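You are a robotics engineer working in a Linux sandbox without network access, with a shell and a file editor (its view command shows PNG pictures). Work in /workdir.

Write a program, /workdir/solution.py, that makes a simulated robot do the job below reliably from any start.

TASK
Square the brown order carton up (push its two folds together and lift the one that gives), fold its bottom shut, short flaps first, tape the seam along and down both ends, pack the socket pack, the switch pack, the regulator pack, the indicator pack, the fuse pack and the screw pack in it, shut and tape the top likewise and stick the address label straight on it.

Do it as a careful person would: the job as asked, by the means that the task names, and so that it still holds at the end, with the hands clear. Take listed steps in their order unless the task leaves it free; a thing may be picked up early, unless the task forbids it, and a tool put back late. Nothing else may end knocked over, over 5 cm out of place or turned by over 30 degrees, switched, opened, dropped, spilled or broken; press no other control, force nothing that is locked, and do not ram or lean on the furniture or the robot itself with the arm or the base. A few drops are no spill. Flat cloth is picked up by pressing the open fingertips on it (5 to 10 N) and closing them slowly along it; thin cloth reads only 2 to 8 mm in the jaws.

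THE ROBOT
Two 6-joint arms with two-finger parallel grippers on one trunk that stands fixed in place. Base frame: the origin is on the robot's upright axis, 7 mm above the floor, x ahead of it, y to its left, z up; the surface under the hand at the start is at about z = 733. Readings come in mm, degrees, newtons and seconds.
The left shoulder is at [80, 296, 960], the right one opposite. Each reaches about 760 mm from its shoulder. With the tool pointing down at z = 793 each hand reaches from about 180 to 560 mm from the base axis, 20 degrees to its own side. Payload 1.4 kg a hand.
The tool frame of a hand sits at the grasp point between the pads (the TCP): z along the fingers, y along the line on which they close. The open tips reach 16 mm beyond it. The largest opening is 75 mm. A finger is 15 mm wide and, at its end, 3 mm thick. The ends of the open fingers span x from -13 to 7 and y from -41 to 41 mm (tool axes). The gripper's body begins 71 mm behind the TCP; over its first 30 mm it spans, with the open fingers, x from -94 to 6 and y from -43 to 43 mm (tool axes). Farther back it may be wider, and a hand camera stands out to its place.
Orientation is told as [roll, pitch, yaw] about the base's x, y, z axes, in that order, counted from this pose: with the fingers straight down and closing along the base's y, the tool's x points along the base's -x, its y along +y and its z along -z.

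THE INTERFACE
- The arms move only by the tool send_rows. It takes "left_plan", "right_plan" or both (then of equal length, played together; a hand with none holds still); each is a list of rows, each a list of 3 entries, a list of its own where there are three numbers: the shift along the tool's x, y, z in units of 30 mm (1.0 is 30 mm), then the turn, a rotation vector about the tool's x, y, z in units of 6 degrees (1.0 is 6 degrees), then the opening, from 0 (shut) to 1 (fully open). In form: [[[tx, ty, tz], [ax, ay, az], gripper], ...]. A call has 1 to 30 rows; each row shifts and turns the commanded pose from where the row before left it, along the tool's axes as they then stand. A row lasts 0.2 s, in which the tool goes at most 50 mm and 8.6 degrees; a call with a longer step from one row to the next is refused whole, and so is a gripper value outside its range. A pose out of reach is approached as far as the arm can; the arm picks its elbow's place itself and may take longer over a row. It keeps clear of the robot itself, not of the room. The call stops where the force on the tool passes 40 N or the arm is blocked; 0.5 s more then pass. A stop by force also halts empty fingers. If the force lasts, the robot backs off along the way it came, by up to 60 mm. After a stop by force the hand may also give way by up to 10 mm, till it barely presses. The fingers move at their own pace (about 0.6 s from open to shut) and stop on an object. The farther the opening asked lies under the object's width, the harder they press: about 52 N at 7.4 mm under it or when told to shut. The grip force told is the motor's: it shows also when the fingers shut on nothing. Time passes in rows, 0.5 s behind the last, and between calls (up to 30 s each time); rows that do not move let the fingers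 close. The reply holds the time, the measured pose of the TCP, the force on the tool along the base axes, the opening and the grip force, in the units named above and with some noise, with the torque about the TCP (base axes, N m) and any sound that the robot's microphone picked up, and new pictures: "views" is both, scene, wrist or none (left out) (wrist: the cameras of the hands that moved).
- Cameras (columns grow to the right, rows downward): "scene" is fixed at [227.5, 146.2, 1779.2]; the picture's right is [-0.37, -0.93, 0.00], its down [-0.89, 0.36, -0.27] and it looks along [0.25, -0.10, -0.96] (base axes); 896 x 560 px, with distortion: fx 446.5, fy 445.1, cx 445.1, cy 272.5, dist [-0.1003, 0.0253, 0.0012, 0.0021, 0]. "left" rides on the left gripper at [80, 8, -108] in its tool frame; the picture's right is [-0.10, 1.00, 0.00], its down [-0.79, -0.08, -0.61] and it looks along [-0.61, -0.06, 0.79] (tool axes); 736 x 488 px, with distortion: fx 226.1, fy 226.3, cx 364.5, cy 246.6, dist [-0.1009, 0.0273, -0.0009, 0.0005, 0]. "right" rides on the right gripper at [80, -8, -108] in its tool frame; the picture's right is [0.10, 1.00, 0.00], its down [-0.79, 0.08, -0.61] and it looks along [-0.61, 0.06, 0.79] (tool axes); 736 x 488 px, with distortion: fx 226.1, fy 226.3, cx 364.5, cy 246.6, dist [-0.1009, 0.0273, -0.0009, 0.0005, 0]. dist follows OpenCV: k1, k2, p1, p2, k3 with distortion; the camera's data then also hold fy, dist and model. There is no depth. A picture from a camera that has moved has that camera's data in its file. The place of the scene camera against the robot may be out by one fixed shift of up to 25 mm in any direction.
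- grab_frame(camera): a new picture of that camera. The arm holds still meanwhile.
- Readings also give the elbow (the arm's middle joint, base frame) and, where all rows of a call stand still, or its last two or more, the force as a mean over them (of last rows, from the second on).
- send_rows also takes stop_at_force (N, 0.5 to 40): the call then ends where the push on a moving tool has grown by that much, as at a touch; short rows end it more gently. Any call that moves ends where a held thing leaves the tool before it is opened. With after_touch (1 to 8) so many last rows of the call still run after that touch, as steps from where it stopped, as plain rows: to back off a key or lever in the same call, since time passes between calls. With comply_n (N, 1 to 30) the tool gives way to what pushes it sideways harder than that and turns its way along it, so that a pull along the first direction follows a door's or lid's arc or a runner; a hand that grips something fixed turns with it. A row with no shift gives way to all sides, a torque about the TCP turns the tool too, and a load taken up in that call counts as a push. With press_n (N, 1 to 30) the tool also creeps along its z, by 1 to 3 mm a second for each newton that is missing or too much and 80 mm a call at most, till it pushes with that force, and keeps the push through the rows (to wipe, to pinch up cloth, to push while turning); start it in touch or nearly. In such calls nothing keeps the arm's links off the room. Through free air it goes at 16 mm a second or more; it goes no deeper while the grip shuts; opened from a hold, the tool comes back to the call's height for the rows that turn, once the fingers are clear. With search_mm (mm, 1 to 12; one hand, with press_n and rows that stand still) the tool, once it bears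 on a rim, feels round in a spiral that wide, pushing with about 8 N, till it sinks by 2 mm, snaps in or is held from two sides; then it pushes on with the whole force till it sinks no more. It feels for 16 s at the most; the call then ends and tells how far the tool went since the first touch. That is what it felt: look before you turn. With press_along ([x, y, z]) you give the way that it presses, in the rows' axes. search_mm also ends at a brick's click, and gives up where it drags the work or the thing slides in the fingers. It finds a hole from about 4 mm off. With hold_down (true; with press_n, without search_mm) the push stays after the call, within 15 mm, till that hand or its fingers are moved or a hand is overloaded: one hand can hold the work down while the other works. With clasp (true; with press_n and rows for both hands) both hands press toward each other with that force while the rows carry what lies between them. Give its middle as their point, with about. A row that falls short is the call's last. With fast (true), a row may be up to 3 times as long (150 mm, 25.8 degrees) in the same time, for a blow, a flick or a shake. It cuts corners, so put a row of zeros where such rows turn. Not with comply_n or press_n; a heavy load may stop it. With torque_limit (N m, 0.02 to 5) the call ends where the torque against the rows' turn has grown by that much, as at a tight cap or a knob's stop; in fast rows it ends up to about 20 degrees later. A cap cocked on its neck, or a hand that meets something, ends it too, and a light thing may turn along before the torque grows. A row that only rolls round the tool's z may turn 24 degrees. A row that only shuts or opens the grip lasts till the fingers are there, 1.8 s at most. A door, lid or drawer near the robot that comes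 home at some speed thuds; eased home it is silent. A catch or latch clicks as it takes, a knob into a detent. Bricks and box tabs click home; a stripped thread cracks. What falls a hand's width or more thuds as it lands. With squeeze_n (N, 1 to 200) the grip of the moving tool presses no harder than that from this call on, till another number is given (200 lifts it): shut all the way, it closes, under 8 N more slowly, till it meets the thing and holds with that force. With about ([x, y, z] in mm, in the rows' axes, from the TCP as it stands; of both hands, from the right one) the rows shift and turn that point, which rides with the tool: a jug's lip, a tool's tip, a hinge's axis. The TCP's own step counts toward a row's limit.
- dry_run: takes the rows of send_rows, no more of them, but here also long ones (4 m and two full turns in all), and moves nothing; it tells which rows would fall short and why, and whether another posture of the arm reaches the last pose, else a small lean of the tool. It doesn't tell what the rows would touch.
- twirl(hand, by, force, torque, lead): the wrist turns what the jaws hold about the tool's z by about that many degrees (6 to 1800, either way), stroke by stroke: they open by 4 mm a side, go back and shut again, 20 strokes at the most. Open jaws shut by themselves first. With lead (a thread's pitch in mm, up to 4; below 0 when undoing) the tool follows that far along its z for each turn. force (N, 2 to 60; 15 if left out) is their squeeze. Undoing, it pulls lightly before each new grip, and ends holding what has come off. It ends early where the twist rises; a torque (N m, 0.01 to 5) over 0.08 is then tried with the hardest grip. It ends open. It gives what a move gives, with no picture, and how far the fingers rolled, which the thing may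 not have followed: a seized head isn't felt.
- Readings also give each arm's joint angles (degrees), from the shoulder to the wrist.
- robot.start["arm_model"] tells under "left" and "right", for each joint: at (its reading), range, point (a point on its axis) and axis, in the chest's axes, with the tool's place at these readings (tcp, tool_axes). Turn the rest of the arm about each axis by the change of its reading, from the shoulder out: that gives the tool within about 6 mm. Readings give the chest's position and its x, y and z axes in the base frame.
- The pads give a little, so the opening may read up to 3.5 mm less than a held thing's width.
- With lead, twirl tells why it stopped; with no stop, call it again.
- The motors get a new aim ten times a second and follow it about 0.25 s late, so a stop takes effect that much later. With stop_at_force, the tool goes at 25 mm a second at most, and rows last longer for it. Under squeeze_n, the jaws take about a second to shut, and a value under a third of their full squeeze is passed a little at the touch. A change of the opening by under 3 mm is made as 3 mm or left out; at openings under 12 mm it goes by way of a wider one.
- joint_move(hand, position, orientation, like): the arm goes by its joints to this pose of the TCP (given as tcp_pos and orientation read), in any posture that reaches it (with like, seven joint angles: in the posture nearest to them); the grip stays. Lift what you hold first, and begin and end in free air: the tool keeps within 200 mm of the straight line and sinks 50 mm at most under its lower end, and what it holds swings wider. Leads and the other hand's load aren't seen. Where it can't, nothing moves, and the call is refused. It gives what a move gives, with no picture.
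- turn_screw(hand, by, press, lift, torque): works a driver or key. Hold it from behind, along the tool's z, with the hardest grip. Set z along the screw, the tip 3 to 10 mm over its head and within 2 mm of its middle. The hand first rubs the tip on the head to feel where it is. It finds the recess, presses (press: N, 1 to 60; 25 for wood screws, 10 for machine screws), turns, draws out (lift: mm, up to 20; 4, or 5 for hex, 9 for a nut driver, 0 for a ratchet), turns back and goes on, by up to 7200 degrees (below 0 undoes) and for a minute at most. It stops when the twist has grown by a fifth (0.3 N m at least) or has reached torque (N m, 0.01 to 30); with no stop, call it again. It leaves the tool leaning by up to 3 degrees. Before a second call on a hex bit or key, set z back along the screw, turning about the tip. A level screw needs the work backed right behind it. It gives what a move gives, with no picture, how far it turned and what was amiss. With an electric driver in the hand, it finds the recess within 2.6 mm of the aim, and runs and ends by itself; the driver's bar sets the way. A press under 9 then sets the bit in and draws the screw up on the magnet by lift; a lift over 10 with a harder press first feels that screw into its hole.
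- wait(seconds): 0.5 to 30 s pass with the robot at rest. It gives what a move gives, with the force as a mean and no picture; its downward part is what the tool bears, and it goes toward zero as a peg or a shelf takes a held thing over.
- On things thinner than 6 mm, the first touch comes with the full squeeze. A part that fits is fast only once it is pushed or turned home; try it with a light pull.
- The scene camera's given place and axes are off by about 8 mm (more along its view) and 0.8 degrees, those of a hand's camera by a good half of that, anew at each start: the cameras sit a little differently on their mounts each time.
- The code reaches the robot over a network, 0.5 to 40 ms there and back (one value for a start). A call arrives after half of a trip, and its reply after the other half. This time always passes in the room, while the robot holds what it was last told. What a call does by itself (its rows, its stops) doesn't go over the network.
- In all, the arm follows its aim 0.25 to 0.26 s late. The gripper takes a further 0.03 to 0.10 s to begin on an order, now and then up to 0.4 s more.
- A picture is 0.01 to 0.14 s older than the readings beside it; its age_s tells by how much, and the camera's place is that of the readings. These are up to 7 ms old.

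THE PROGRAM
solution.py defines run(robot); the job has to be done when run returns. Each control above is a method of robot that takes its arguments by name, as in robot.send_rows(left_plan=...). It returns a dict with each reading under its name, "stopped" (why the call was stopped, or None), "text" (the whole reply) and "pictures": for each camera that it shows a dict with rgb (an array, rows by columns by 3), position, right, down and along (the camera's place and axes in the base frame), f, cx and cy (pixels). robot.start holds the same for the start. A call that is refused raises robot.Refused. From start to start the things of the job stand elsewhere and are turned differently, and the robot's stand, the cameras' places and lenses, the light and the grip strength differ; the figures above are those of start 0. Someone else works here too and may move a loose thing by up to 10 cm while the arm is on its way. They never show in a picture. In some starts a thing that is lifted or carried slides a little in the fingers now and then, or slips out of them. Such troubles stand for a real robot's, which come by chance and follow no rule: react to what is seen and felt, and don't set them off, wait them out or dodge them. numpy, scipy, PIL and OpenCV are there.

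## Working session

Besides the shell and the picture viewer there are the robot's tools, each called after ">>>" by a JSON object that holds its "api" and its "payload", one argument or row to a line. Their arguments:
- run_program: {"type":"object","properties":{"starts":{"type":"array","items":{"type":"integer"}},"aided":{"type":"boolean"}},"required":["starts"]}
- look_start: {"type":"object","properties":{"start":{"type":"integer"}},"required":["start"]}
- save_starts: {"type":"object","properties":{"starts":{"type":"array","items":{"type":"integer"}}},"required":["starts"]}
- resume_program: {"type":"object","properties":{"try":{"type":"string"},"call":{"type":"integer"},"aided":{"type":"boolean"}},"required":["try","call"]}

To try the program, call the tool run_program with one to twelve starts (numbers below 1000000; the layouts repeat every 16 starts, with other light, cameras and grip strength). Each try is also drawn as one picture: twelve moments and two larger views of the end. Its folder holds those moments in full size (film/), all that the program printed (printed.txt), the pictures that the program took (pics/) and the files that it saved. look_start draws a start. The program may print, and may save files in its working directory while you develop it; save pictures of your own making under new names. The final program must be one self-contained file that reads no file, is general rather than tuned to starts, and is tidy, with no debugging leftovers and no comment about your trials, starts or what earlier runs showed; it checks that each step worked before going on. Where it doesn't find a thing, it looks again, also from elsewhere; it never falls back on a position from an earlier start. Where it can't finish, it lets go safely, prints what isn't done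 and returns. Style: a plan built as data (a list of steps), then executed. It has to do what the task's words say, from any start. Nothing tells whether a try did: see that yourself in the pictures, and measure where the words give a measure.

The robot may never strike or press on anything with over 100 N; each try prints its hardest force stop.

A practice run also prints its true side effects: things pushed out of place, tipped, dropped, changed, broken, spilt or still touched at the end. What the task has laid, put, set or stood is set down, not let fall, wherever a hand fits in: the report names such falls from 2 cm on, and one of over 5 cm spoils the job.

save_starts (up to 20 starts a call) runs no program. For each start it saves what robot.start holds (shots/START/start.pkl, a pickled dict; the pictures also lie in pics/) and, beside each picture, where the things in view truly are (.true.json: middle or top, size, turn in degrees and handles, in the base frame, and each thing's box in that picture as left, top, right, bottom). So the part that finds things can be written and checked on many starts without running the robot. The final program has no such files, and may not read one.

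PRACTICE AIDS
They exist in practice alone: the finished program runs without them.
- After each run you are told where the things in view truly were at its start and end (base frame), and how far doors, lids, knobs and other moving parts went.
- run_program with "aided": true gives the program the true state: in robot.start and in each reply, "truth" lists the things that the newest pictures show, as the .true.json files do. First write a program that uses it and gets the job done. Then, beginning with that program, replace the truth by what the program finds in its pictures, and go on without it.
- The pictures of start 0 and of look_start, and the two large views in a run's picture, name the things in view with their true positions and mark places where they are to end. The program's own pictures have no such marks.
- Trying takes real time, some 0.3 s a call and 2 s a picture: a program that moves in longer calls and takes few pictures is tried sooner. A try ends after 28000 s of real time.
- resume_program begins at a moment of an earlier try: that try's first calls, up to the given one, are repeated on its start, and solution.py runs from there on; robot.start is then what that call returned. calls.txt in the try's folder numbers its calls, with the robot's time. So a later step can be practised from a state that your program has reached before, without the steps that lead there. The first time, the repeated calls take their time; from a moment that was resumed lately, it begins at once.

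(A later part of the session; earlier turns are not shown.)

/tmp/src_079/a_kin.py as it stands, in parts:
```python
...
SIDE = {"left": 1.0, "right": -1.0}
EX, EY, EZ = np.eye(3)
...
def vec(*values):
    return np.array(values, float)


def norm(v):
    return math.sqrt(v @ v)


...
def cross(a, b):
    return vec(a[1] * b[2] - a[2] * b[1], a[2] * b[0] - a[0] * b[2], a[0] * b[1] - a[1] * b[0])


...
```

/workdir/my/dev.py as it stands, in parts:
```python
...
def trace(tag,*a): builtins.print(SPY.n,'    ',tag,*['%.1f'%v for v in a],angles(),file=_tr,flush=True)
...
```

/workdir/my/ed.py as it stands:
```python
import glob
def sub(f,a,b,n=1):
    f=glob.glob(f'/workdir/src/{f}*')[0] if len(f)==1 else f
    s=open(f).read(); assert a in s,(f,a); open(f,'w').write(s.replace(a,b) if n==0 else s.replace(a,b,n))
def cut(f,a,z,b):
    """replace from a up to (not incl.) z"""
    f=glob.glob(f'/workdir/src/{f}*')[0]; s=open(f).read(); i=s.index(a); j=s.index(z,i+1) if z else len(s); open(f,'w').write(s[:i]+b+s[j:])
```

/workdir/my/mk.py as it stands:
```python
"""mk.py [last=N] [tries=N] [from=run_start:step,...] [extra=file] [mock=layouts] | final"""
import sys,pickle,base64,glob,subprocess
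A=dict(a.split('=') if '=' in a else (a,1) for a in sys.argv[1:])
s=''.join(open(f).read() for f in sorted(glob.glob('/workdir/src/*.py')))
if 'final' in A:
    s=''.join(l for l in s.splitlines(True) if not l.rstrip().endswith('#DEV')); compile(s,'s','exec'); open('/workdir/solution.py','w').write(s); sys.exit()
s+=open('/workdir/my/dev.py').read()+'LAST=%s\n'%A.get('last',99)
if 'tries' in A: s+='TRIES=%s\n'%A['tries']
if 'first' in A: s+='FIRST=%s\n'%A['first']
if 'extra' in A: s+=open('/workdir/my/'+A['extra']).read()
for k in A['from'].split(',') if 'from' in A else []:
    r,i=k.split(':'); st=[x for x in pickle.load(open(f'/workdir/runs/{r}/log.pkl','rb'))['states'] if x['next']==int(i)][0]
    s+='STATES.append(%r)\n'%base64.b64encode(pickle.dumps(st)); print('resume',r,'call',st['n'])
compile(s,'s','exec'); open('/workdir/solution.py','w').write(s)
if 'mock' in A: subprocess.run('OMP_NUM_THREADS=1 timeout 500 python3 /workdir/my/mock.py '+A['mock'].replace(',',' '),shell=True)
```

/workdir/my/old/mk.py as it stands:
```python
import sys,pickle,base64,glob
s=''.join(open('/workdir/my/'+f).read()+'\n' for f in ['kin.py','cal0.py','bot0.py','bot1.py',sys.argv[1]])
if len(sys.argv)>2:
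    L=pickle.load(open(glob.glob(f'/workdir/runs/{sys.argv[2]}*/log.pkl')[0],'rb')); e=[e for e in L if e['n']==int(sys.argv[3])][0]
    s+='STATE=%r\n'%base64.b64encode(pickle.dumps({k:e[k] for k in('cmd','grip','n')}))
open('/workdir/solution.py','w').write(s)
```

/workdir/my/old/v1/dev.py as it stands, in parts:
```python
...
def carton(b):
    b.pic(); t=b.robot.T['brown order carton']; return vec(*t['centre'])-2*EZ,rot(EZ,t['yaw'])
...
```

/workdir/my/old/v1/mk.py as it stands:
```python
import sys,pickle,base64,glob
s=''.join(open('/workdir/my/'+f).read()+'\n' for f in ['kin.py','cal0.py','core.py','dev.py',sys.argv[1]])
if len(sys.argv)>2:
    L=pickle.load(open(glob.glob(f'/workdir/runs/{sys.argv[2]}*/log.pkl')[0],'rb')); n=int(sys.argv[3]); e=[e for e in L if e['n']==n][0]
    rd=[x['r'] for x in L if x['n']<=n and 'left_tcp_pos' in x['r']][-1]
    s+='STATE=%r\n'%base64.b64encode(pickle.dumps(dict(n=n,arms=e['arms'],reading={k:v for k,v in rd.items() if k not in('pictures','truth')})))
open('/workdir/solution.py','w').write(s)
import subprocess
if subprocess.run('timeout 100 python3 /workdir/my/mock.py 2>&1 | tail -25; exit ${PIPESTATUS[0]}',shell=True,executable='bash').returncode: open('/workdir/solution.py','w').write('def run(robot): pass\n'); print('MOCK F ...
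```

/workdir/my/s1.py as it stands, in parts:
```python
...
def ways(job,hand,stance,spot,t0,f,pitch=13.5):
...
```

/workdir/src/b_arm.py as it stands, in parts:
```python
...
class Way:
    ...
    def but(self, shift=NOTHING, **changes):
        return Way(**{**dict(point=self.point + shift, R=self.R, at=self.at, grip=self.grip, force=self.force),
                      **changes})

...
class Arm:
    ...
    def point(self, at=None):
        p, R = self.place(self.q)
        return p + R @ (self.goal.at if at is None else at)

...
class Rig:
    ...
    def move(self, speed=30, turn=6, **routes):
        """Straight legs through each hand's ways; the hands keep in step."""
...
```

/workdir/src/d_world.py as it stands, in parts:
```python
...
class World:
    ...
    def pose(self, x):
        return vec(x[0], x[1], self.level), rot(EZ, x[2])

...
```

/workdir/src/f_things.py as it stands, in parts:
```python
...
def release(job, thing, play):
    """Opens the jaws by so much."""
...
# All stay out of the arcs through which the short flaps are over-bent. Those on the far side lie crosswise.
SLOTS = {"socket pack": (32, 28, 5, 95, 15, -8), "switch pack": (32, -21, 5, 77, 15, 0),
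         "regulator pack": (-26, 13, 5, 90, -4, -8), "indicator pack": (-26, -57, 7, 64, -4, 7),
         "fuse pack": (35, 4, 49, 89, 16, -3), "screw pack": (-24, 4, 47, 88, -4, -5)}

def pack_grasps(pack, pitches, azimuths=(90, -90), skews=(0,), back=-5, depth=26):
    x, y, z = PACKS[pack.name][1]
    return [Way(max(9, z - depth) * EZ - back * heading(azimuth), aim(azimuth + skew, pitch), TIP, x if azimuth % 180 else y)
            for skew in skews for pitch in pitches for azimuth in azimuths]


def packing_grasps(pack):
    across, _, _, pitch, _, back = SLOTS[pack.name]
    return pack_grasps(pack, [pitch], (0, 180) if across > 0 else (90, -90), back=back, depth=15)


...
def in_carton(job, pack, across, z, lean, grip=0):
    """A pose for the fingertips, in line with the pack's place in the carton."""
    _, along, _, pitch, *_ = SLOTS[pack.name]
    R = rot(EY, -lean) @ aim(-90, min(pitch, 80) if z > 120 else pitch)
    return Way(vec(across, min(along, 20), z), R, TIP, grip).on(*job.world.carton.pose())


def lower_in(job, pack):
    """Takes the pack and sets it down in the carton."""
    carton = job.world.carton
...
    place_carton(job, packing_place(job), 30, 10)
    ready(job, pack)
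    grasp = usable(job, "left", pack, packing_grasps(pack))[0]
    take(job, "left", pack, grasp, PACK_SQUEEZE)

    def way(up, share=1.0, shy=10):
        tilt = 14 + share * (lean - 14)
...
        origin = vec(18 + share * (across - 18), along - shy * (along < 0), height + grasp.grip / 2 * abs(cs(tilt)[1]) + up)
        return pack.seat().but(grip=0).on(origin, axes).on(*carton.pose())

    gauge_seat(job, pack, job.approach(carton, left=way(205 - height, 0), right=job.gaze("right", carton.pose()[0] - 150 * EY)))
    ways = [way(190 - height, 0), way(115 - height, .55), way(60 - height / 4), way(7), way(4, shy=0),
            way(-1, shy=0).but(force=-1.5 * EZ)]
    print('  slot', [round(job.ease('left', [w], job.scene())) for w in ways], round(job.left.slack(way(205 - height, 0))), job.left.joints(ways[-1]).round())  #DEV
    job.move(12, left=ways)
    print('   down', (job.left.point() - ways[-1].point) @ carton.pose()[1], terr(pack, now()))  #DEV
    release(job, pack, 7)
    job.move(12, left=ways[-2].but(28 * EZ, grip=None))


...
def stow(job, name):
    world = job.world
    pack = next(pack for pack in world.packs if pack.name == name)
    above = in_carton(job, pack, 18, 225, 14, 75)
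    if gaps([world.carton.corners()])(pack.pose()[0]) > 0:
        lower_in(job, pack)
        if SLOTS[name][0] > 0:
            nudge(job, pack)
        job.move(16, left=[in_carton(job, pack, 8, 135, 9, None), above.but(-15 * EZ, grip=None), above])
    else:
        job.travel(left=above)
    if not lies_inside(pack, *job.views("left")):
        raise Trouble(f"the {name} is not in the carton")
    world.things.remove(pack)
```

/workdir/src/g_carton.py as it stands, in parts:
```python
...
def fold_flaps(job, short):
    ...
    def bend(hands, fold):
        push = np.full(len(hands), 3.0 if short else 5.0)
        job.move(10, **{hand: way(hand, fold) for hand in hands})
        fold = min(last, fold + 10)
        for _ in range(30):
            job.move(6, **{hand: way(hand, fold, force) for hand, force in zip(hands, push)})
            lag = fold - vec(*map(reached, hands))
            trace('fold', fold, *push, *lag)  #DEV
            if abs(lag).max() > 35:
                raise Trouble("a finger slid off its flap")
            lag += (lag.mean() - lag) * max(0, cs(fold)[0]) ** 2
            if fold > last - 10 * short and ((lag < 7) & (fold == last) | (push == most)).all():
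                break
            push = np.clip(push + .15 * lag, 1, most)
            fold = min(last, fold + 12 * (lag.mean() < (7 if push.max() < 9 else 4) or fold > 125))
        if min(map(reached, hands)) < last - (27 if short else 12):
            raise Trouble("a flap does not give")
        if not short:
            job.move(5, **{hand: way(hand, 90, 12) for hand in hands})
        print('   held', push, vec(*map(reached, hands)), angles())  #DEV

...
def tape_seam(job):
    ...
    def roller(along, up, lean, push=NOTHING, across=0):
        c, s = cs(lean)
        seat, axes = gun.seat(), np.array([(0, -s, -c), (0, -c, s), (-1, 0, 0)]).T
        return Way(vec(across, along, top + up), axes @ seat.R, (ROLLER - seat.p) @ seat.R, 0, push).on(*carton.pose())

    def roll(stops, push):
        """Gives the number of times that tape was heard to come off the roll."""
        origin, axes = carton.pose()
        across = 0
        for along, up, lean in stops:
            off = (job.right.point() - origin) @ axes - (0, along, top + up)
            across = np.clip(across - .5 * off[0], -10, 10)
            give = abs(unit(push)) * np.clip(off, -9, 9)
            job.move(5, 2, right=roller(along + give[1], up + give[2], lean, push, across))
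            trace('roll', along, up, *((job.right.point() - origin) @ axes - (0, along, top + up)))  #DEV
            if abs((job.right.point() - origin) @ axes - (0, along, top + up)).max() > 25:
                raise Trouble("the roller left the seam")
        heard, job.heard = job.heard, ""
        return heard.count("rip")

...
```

```bash
cd /workdir/my; cat > e1.py <<'E'
from ed import *
cut('f','SLOTS = {','\n\ndef pack_grasps','''SLOTS = {"socket pack": (32, 28, 5, 95, 15, -9), "switch pack": (32, -20, 5, 73, 15, -1),
         "regulator pack": (-27, 10, 5, 89, -8, -8), "indicator pack": (-28, -59, 7, 58, -11, 5),
         "fuse pack": (35, 3, 49, 89, 16, -3), "screw pack": (-24, 3, 47, 88, -4, -5)}
''')
sub('f','back=back, depth=15','back=back, depth=12')
sub('f','shy=10','shy=7')
sub('f','shy * (along < 0)','shy * (along < 0 < across)')
sub('f','''    release(job, pack, 7)
    job.move(12, left=ways[-2].but(28 * EZ, grip=None))''','''    release(job, pack, 5)
    job.move(12, left=way(30 + 25 * (across < 0), shy=0).but(grip=None))''')
sub('f','''    _, along, _, pitch, *_ = SLOTS[pack.name]''','''    _, along, _, pitch, _, back = SLOTS[pack.name]''')
sub('f','vec(across, min(along, 20), z)','vec(across, along + back, z)')
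sub('f','above = in_carton(job, pack, 18, 225, 14, 75)','above = in_carton(job, pack, 18, 225, 14, 40)')
sub('f','''left=[in_carton(job, pack, 8, 135, 9, None), above.but(-15 * EZ, grip=None), above])''','''left=[in_carton(job, pack, 8, 150, 9, 40), above])''')
sub('g',"trace('fold', fold, *push, *lag)","trace('fold', fold, *push, *lag, *[v for h in hands for t in [(job.arm[h].point() - carton.pose()[0]) @ carton.pose()[1]] for v in (math.hypot(t[2] - height, half - SIDE[h] * t @ out), t @ cross(EZ, out))])")
sub('g','''            job.move(5, 2, right=roller(along + give[1], up + give[2], lean, push, across))''','''            stuck = norm(off - give) > 19
            job.move(5, 2, right=roller(along + give[1], up + give[2], lean, push / (1 + stuck), across))''')
sub('g',"top + up)).max() > 25:","top + up)).max() > 30:")
E
python3 e1.py; V=1 N=200 python3 mk.py tries=3 mock=3,11 | grep -E "^(15|16|17|18|19|20) .*(slot|near|limit)|layout|Error|end" | cut -c1-110
```

```text
--- layout 3
15   !near r4-carton -15 r7-carton -14 r9-carton -14
15   slot [53, 31, 26, 4, 4, 4] 23 [40 41 94 34 104 -49]
15   !near l16-carton -27 l17-table -18 l27-body -18
15   !limit left [-48 102 -80 146 48 171] [446 542 768]
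end == end t625 real 15Traceback (most recent call last):
  File "/workdir/my/mock.py", line 46, in <module>
    try: run(Mock())
         ~~~^^^^^^^^
  File "/workdir/solution.py", line 2170, in run
    if not carry_out(job,step): print('FAILED'); return
           ~~~~~~~~~^^^^^^^^^^
  File "/workdir/solution.py", line 2074, in carry_out
    return attempt(job, title, act) or any(attempt(job, title, let_go, act) for _ in range(TRIES - 1))
           ~~~~~~~^^^^^^^^^^^^^^^^^
  File "/workdir/solution.py", line 2061, in attempt
    action(job)
    ~~~~~~^^^^^
  File "/workdir/solution.py", line 2072, in act
    action(job, *arguments)
    ~~~~~~^^^^^^^^^^^^^^^^^
  File "/workdir/solution.py", line 1519, in stow
    lower_in(job, pack)
    ~~~~~~~~^^^^^^^^^^^
  File "/workdir/solution.py", line 1500, in lower_in
    job.move(12, left=way(30 + 25 * (across < 0), shy=0).but(grip=None))
    ~~~~~~~~^^^^^^^^^^^^^^^^^^^^^^^^^^^^^^^^^^^^^^^^^^^^^^^^^^^^^^^^^^^^
  File "/workdir/solution.py", line 442, in move
    self.play(paths)
    ~~~~~~~~~^^^^^^^
  File "/workdir/my/mock.py", line 44, in _play
    return old(job,paths,**k)
  File "<string>", line 7, in _play0
  File "/workdir/solution.py", line 413, in play
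    reply = self.call("send_rows", **options, **{
        hand + "_plan": [self.arm[hand].row(q[i] + (q[i + 1] - q[i]) * t, paths[hand][i].grip)
                         for i, t in beats[first:first + 30]] for hand, q in aims.items()})
  File "/workdir/solution.py", line 420, in call
    reply = getattr(self.robot, control)(**arguments)
  File "/workdir/solution.py", line 2101, in call
    r=getattr(s.robot,name)(**kw); s.n+=1; s.last=r
  File "/workdir/my/mock.py", line 15, in send_rows
    assert np.linalg.norm(t)*30<=50 and np.linalg.norm(r)*6<=8.6; s.r[h+'_grip_width']=g*75
           ^^^^^^^^^^^^^^^^^^^^^^^^^^^^^^^^^^^^^^^^^^^^^^^^^^^^^
AssertionError
```

```bash
cd /workdir/my; python3 - <<'E'
from ed import *
sub('f','left=way(30 + 25 * (across < 0), shy=0).but(grip=None)','left=ways[2].but(grip=None)')
E
V=1 N=200 python3 mk.py tries=4 mock=3,11 2>&1 | grep -E "^(15|16|17|18|19|20) .*(slot|near|limit)|layout|Error|end" | cut -c1-110
```

```text
--- layout 3
15   !near r4-carton -15 r7-carton -14 r9-carton -14
15   slot [53, 31, 26, 4, 4, 4] 23 [40 41 94 34 104 -49]
15   !near l20-carton -4
16   slot [57, 39, 6, 6, -1, -1] 27 [37 33 106 16 86 -53]
16   !near l17-carton -1
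17   slot [53, 29, 19, 1, -2, -7] 23 [38 48 81 55 85 -51]
17   !near l20-carton -7
18   slot [65, 11, 11, 0, -3, -8] 33 [33 42 96 30 58 -50]
18   !near l20-carton -8
19   slot [57, 19, 17, 10, 10, 10] 25 [40 36 93 36 100 -50]
20   slot [58, 19, 15, 10, 10, 10] 26 [39 42 84 54 87 -50]
end == end t1201 real 29
--- layout 11
15   !near r4-carton -15
15   slot [44, 31, 26, 4, 4, 4] 18 [37 46 84 40 104 -55]
15   !near l20-carton -2
16   slot [45, 39, 6, 6, -1, -1] 20 [34 38 96 22 85 -59]
16   !near l17-carton -1
17   slot [43, 29, 19, 0, -3, -8] 18 [35 54 67 63 86 -57]
17   !near l20-carton -8
18   slot [58, 11, 11, -2, -5, -10] 27 [30 47 84 38 58 -56]
18   !near l20-carton -10
19   slot [46, 19, 17, 10, 10, 10] 20 [37 42 82 41 100 -56]
20   slot [47, 19, 15, 10, 10, 10] 20 [36 48 71 61 87 -56]
end == end t1214 real 26
```

```bash
cd /workdir && ls && ls my && wc -l src/*.py solution.py && cat my/sum.sh && ls runs 2>/dev/null | tail -5
```

```text
my
pics
runs
shots
solution.py
src
start0
a1.py
a2.py
all16.png
board.png
cal0.py
cam.py
dev.py
dn.sh
e1.py
ed.py
kin.py
last.sh
lay.py
m.png
m10.pkl
m2.pkl
m2.png
m5.pkl
ma.sh
mk.py
mo.sh
mock.py
mockx.py
mont.py
o10.txt
o2.txt
o5.txt
off.py
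old
ortho16.png
pk.py
rl.py
s1.py
s10.py
s2.py
s3.py
s4.py
s5.py
s6.py
s7.py
s8.py
s9.py
sum.sh
t1.py
t2.py
t4.py
t5.py
t6.py
t7.py
t8.py
t9.py
v1.py
v2.py
x1.py
x2.py
x3.py
x4.py
   196 src/a_kin.py
   265 src/b_arm.py
   304 src/c_see.py
   265 src/d_world.py
   181 src/e_job.py
   316 src/f_things.py
   371 src/g_carton.py
   188 src/h_plan.py
  2179 solution.py
  4265 total
#!/bin/bash
# short summary of the last batch
P=${P:-$(ls /workdir/runs | tail -1 | cut -d_ -f1)}
for D in /workdir/runs/${P}_start${S:-*}; do echo "--- $(basename $D)"; awk '$2=="=="&&$3!="end"{s=$3;next} /   |  (slot|stage|park|gauge|draw|!route)/&&!/tape [0-9]|label at/{next} {print s": "$0}' $D/out.txt | cut -c1-${W:-130} | head -${N:-14}; grep -A30 Traceback $D/printed.txt | tail -4; done
082_start43
082_start45
082_start46
082_start47
082_start48
```

```bash
cd /workdir && cat src/f_things.py
```

```text
# ---------------------------------------------------------------- taking things and setting them down

def hover(way):
    return way.but(38 * EZ - 30 * way.R[:, 2], grip=min(75, way.grip + 36))


def grasp_ease(job, hand, grasp, x, scene):
    way = grasp.on(*job.world.pose(x)).but(grip=min(75, grasp.grip + 20))
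    ease = job.ease(hand, [way, hover(way)], scene)
    return ease if ease < 0 else min(ease, job.ease(hand, [way.but(8 * EZ)], scene, 0))


def usable(job, hand, thing, grasps, *places, least=5):
    """Those grasps that suit the thing where it lies and at these places, the easy ones first."""
    scene = job.scene(thing)
    eases = [min(grasp_ease(job, hand, grasp, x, scene) for x in (thing.x, *places)) for grasp in grasps]
    return [grasps[i] for i in sorted(range(len(grasps)), key=lambda i: -min(eases[i], 12)) if eases[i] >= least]


def holds(arm, width):
    return -5 < arm.width - width < 4.5


def reseat(thing):
    """Tells the arm where the weight and the bulk of what it holds now are."""
    seat, (weight, middle) = thing.seat(), thing.weight
    thing.holder.load = weight, (middle - seat.p) @ seat.R
    thing.holder.cargo = np.column_stack([(thing.bulk[:, :3] - seat.p) @ seat.R, thing.bulk[:, 3]])


def part_with(thing):
    """Notes that the thing is out of the hand, about where the hand had it."""
    origin, axes = thing.pose()
    thing.holder.unload()
    thing.holder, thing.x = None, vec(*origin[:2], bearing(axes[:, 0]))


def take(job, hand, thing, grasp, squeeze):
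    arm = job.arm[hand]
    job.approach(thing, **{hand: hover(grasp.on(*thing.pose()))})
    way = grasp.on(*thing.pose())
    job.move(14, **{hand: [hover(way).but(-20 * EZ), way.but(grip=min(75, way.grip + 20))]})
    job.jaws(hand, 0, 6, squeeze_n=squeeze)
    miss = arm.point() - way.point  #DEV
    if not holds(arm, grasp.grip):
        raise Trouble(f"the jaws closed to {arm.width:.0f} mm on the {thing.name}")
    thing.holder, thing.grasp, thing.source, thing.x = arm, grasp, thing.x, np.zeros(3)
    reseat(thing)
    job.move(14, **{hand: hover(way).but(grip=0)})
    print('   took', thing.name, 'miss', miss, 'width', arm.width, terr(thing, now()))  #DEV
    check_hold(thing)


def check_hold(thing):
    if not holds(thing.holder, thing.grasp.grip):
        raise Trouble(f"the {thing.name} has slipped")


def gauge_seat(job, thing, views):
    """Measures how the thing sits between the jaws."""
    before = thing.x.copy()
    fit = refine(thing, views, job.world.things, (14, 8, 4, 3), vec(6, 6, 5))
    note(job.world, thing, before, fit)  #DEV
    if fit < .15:
        thing.x = before
    reseat(thing)
    if abs(thing.x).max() > 10:
        raise Trouble(f"the {thing.name} has slid in the jaws")


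def release(job, thing, play):
    """Opens the jaws by so much."""
    arm = thing.holder
    check_hold(thing)
    part_with(thing)
    job.jaws(arm.hand, 0, 1)
    job.jaws(arm.hand, min(75, thing.grasp.grip + play), squeeze_n=200)


def carry(job, hand, goal):
    """Low and level, so that what may slip has not far to fall; or else by any free way."""
    arm, other, scene = job.arm[hand], job.other(hand), job.scene()
    for up in (0, 30, 45):
        ways = [arm.goal.toward(goal, t).but(up * EZ) for t in np.linspace(0, 1, 21)]
        if all(arm.slack(way) > 1 and min(scene.room(spheres), apart(spheres, other.balls(other.goal)) - 20) > 15
               for way in ways for spheres in [arm.balls(way)]):
            return job.move(22, 4.5, **{hand: [ways[0], ways[-1], goal]})
    return job.travel(**{hand: goal})


def put(job, thing, x):
    hand, way = thing.holder.hand, thing.seat().but(grip=0).on(*job.world.pose(x))
    carry(job, hand, hover(way).but(grip=0))
    job.move(12, **{hand: [way.but(30 * EZ), way.but(4 * EZ), way.but(EZ), way.but(-2 * EZ)]})
    print('   down', job.arm[hand].point() - way.point, terr(thing, now()))  #DEV
    if norm(job.arm[hand].point() - way.point) > 45:
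        raise Trouble(f"the {thing.name} does not come down")
    release(job, thing, 20)
    job.move(20, **{hand: hover(way).but(grip=None)})


def berths(job, hand, thing, turns, room):
    """Free places for the thing within the hand's reach: first those with that much room around them."""
    world = job.world
    gap, inside = gaps([*work_zone(job), *world.solids(thing)]), gaps(world.brinks())
    outline = np.vstack([np.linspace(solid[0], np.roll(solid[0], 1, 0), 4).reshape(-1, 3) for _, solid in thing.build()])
    places = []
    for azimuth, turn in itertools.product(SIDE[hand] * np.arange(-24, 80, 3), turns):
        middles, axes = shoulder(hand) + np.arange(220, 530, 12)[:, None] * heading(azimuth), rot(EZ, azimuth + turn)
        free = np.minimum(gap(middles[:, None] + outline @ axes.T).min(1), inside(middles + axes @ thing.weight[1]) - 25)
        places += [(-min(had, room), -k, abs(azimuth), *middle[:2], azimuth + turn)
                   for k, (middle, had) in enumerate(zip(middles, free)) if had >= 8]
    return [vec(*place[3:]) for place in sorted(places)]


def berth(job, hand, thing, grasps, later, turns, room):
    """One of the grasps, and a free place to take the thing to, at which one of the later grasps suits."""
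    scene = job.scene(thing)
    for x in berths(job, hand, thing, turns, room):
        if any(grasp_ease(job, hand, grasp, x, scene) >= 11 for grasp in later):
            for grasp in grasps[:4]:
                if grasp_ease(job, hand, grasp, x, scene) >= 9:
                    return grasp, x
    raise Trouble(f"there is no free place for the {thing.name}")


def in_the_way(job, thing):
    return gaps(work_zone(job))(thing.corners()).min() < 2


# ---------------------------------------------------------------- the tape gun

# To carry the gun, the hand's camera is on the side of the handle's end; to tape, on that of the roll.
CARRYING = [Way(vec(along, 0, 24), aim(0, pitch), grip=20) for pitch, along in ((90, 30), (78, 32), (66, 35), (55, 38))]
TAPING = [Way(vec(35, 0, 24), aim(180, 105), grip=20)]


def park_gun(job):
    """Leaves the gun beside the work, turned so that the hand can take it for taping."""
    gun = job.world.gun
    if not in_the_way(job, gun) and usable(job, "right", gun, TAPING):
        return
    grasp, x = berth(job, "right", gun, usable(job, "right", gun, CARRYING + TAPING, least=2), TAPING,
                     range(72, 289, 12), 30)
    print('  park', x)  #DEV
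    take_gun(job, grasp)
    put(job, gun, x)
    job.find(gun, job.views("right"))


def take_gun(job, grasp):
    gun = job.world.gun
    try:
        take(job, "right", gun, grasp, 200)
    finally:
        if job.gun_home is None and gun.holder:
            job.gun_home = gun.source


def return_gun(job):
    gun = job.world.gun
    if not usable(job, "right", gun, CARRYING + TAPING, job.gun_home, least=0):
        grasp, x = berth(job, "right", gun, usable(job, "right", gun, CARRYING + TAPING, least=2), CARRYING[2:3],
                         (90, -90, 78, -78), 30)
        take_gun(job, grasp)
        put(job, gun, x)
    for grasp in usable(job, "right", gun, CARRYING + TAPING, job.gun_home, least=0)[:1]:
        take_gun(job, grasp)
        put(job, gun, job.gun_home)
        job.find(gun, job.views("right"))
    if norm((gun.x - job.gun_home)[:2]) > 20 or abs(wrap(gun.x[2] - job.gun_home[2])) > 10:
        raise Trouble("the tape gun is not back in its place")


# ---------------------------------------------------------------- the packs

PACK_SQUEEZE = 14
# Where each pack is set down in the carton (across, along, over the table); and the fingers' pitch, lean and place on it.
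# All stay out of the arcs through which the short flaps are over-bent. Those on the far side lie crosswise.
SLOTS = {"socket pack": (32, 28, 5, 95, 15, -9), "switch pack": (32, -20, 5, 73, 15, -1),
         "regulator pack": (-27, 10, 5, 89, -8, -8), "indicator pack": (-28, -59, 7, 58, -11, 5),
         "fuse pack": (35, 3, 49, 89, 16, -3), "screw pack": (-24, 3, 47, 88, -4, -5)}


def pack_grasps(pack, pitches, azimuths=(90, -90), skews=(0,), back=-5, depth=26):
    x, y, z = PACKS[pack.name][1]
    return [Way(max(9, z - depth) * EZ - back * heading(azimuth), aim(azimuth + skew, pitch), TIP, x if azimuth % 180 else y)
            for skew in skews for pitch in pitches for azimuth in azimuths]


def packing_grasps(pack):
    across, _, _, pitch, _, back = SLOTS[pack.name]
    return pack_grasps(pack, [pitch], (0, 180) if across > 0 else (90, -90), back=back, depth=12)


def draw_in(job, pack):
    """Pulls a pack that is out of easy reach nearer, with a fingertip on its top."""
    world, height = job.world, PACKS[pack.name][1][2]
    gap = gaps([*world.solids(pack), *world.brinks()])
    line = (pack.pose()[0] - shoulder("left")) * (1, 1, 0)
    corners = pack.corners()
    pulls = [far * heading(bearing(-line) + turn) for far in (30, 50, 70, 90, 110) for turn in range(-90, 91, 15)]
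    pulls = [pull for pull in pulls if gap(corners + pull).min() >= 12
             and gap(corners + np.linspace(pull / 4, pull, 6)[:, None]).min() >= 4]
    if not pulls:
        raise Trouble(f"the {pack.name} is hemmed in")
    pull = min(pulls, key=lambda pull: max(400, norm(line + pull)) - min(30, gap(corners + pull).min()))

    def stroke(pitch, roll):
        top = Way(pack.pose()[0] + (height + 2) * EZ + 6 * unit(pull), aim(bearing(line), pitch, roll), TIP, 0)
        return [top.but(40 * EZ - 30 * unit(line)), top.but(10 * EZ), top, top.but(force=-3 * EZ),
                top.but(pull / 8, force=unit(pull) - 3 * EZ), top.but(pull, force=unit(pull) - 3 * EZ),
                top.but(pull), top.but(pull + 45 * EZ)]

    options = [(pitch, roll) for pitch in (60, 50, 42, 35, 30) for roll in (0, 90, -90)]
    job.approach(pack, left=job.easiest("left", stroke, options)[0].but(grip=75))
    ways = job.easiest("left", stroke, options)
    job.travel(left=ways[0])
    job.move(10, left=ways[1:])
    pack.x[:2] += pull[:2]
    job.jaws("left", 75)
    job.find(pack, job.views("left"))


def ready(job, pack):
    """Sees to it that the pack lies beside the work, where the hand can take it for packing."""
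    for _ in range(5):
        if not in_the_way(job, pack) and usable(job, "left", pack, packing_grasps(pack)):
            return
        grasps = usable(job, "left", pack, pack_grasps(pack, (85, 70, 58, 48, 100, 112), (90, -90, 0, 180))
                        + pack_grasps(pack, (70, 58, 48), skews=(12, -12)))
        if not grasps:
            print('  draw', pack.name, pack.x)  #DEV
            draw_in(job, pack)
            continue
        grasp, x = berth(job, "left", pack, grasps, packing_grasps(pack), (-90, 90, 0, 180), 28)
        print('  stage', pack.name, pack.x, x)  #DEV
        take(job, "left", pack, grasp, PACK_SQUEEZE)
        put(job, pack, x)
    raise Trouble(f"the {pack.name} is out of reach")


def gather_packs(job, only_in_the_way):
    for pack in sorted(job.world.things[3:], key=lambda pack: norm(pack.pose()[0] - shoulder("left"))):
        if in_the_way(job, pack) or not only_in_the_way:
            ready(job, pack)


def lies_inside(pack, view):
    """Whether the pack's colour shows where it was let go."""
    colour, size = PACKS[pack.name]
    spots = np.stack(np.meshgrid(np.arange(-24, 25, 3), np.arange(-24, 25, 3), size[2] + SLOTS[pack.name][2]), -1)[:, :, 0]
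    share = lookup(view.mask["pale" if colour == "white" else colour], view.project(pack.pose()[0] + spots)).mean()
    print('   inside %.2f' % share)  #DEV
    return share > .08


def in_carton(job, pack, across, z, lean, grip=0):
    """A pose for the fingertips, in line with the pack's place in the carton."""
    _, along, _, pitch, _, back = SLOTS[pack.name]
    R = rot(EY, -lean) @ aim(-90, min(pitch, 80) if z > 120 else pitch)
    return Way(vec(across, along + back, z), R, TIP, grip).on(*job.world.carton.pose())


def lower_in(job, pack):
    """Takes the pack and sets it down in the carton."""
    carton = job.world.carton
    across, along, height, pitch, lean, _ = SLOTS[pack.name]
    place_carton(job, packing_place(job), 30, 10)
    ready(job, pack)
    grasp = usable(job, "left", pack, packing_grasps(pack))[0]
    take(job, "left", pack, grasp, PACK_SQUEEZE)

    def way(up, share=1.0, shy=7):
        tilt = 14 + share * (lean - 14)
        axes = rot(EY, -tilt) @ rot(EX, (share == 0) * min(0, 80 - pitch)) @ rot(EZ, 90 - bearing(grasp.R[:, 0]))
        origin = vec(18 + share * (across - 18), along - shy * (along < 0 < across), height + grasp.grip / 2 * abs(cs(tilt)[1]) + up)
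        return pack.seat().but(grip=0).on(origin, axes).on(*carton.pose())

    gauge_seat(job, pack, job.approach(carton, left=way(205 - height, 0), right=job.gaze("right", carton.pose()[0] - 150 * EY)))
    ways = [way(190 - height, 0), way(115 - height, .55), way(60 - height / 4), way(7), way(4, shy=0),
            way(-1, shy=0).but(force=-1.5 * EZ)]
    print('  slot', [round(job.ease('left', [w], job.scene())) for w in ways], round(job.left.slack(way(205 - height, 0))), job.left.joints(ways[-1]).round())  #DEV
    job.move(12, left=ways)
    print('   down', (job.left.point() - ways[-1].point) @ carton.pose()[1], terr(pack, now()))  #DEV
    release(job, pack, 5)
    job.move(12, left=ways[2].but(grip=None))


def nudge(job, pack):
    """Pushes a pack against the far wall, which leaves room for the fingers beside it."""
    _, length, height = PACKS[pack.name][1]
    top, end = SLOTS[pack.name][2] + height, WIDE - BOARD - length - 6
    tips = partial(in_carton, job, pack)
    push = .8 * job.world.carton.pose()[1][:, 0]
    job.jaws("left", 0)
    job.move(8, left=[tips(-20, top + 16, 2), tips(-20, top - 14, 2), tips(end, top - 14, 5).but(force=push),
                      tips(end - 5, top - 10, 5), tips(end, top + 25, 7)])


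def stow(job, name):
    world = job.world
    pack = next(pack for pack in world.packs if pack.name == name)
    above = in_carton(job, pack, 18, 225, 14, 40)
    if gaps([world.carton.corners()])(pack.pose()[0]) > 0:
        lower_in(job, pack)
        if SLOTS[name][0] > 0:
            nudge(job, pack)
        job.move(16, left=[in_carton(job, pack, 8, 150, 9, 40), above])
    else:
        job.travel(left=above)
    if not lies_inside(pack, *job.views("left")):
        raise Trouble(f"the {name} is not in the carton")
    world.things.remove(pack)
```

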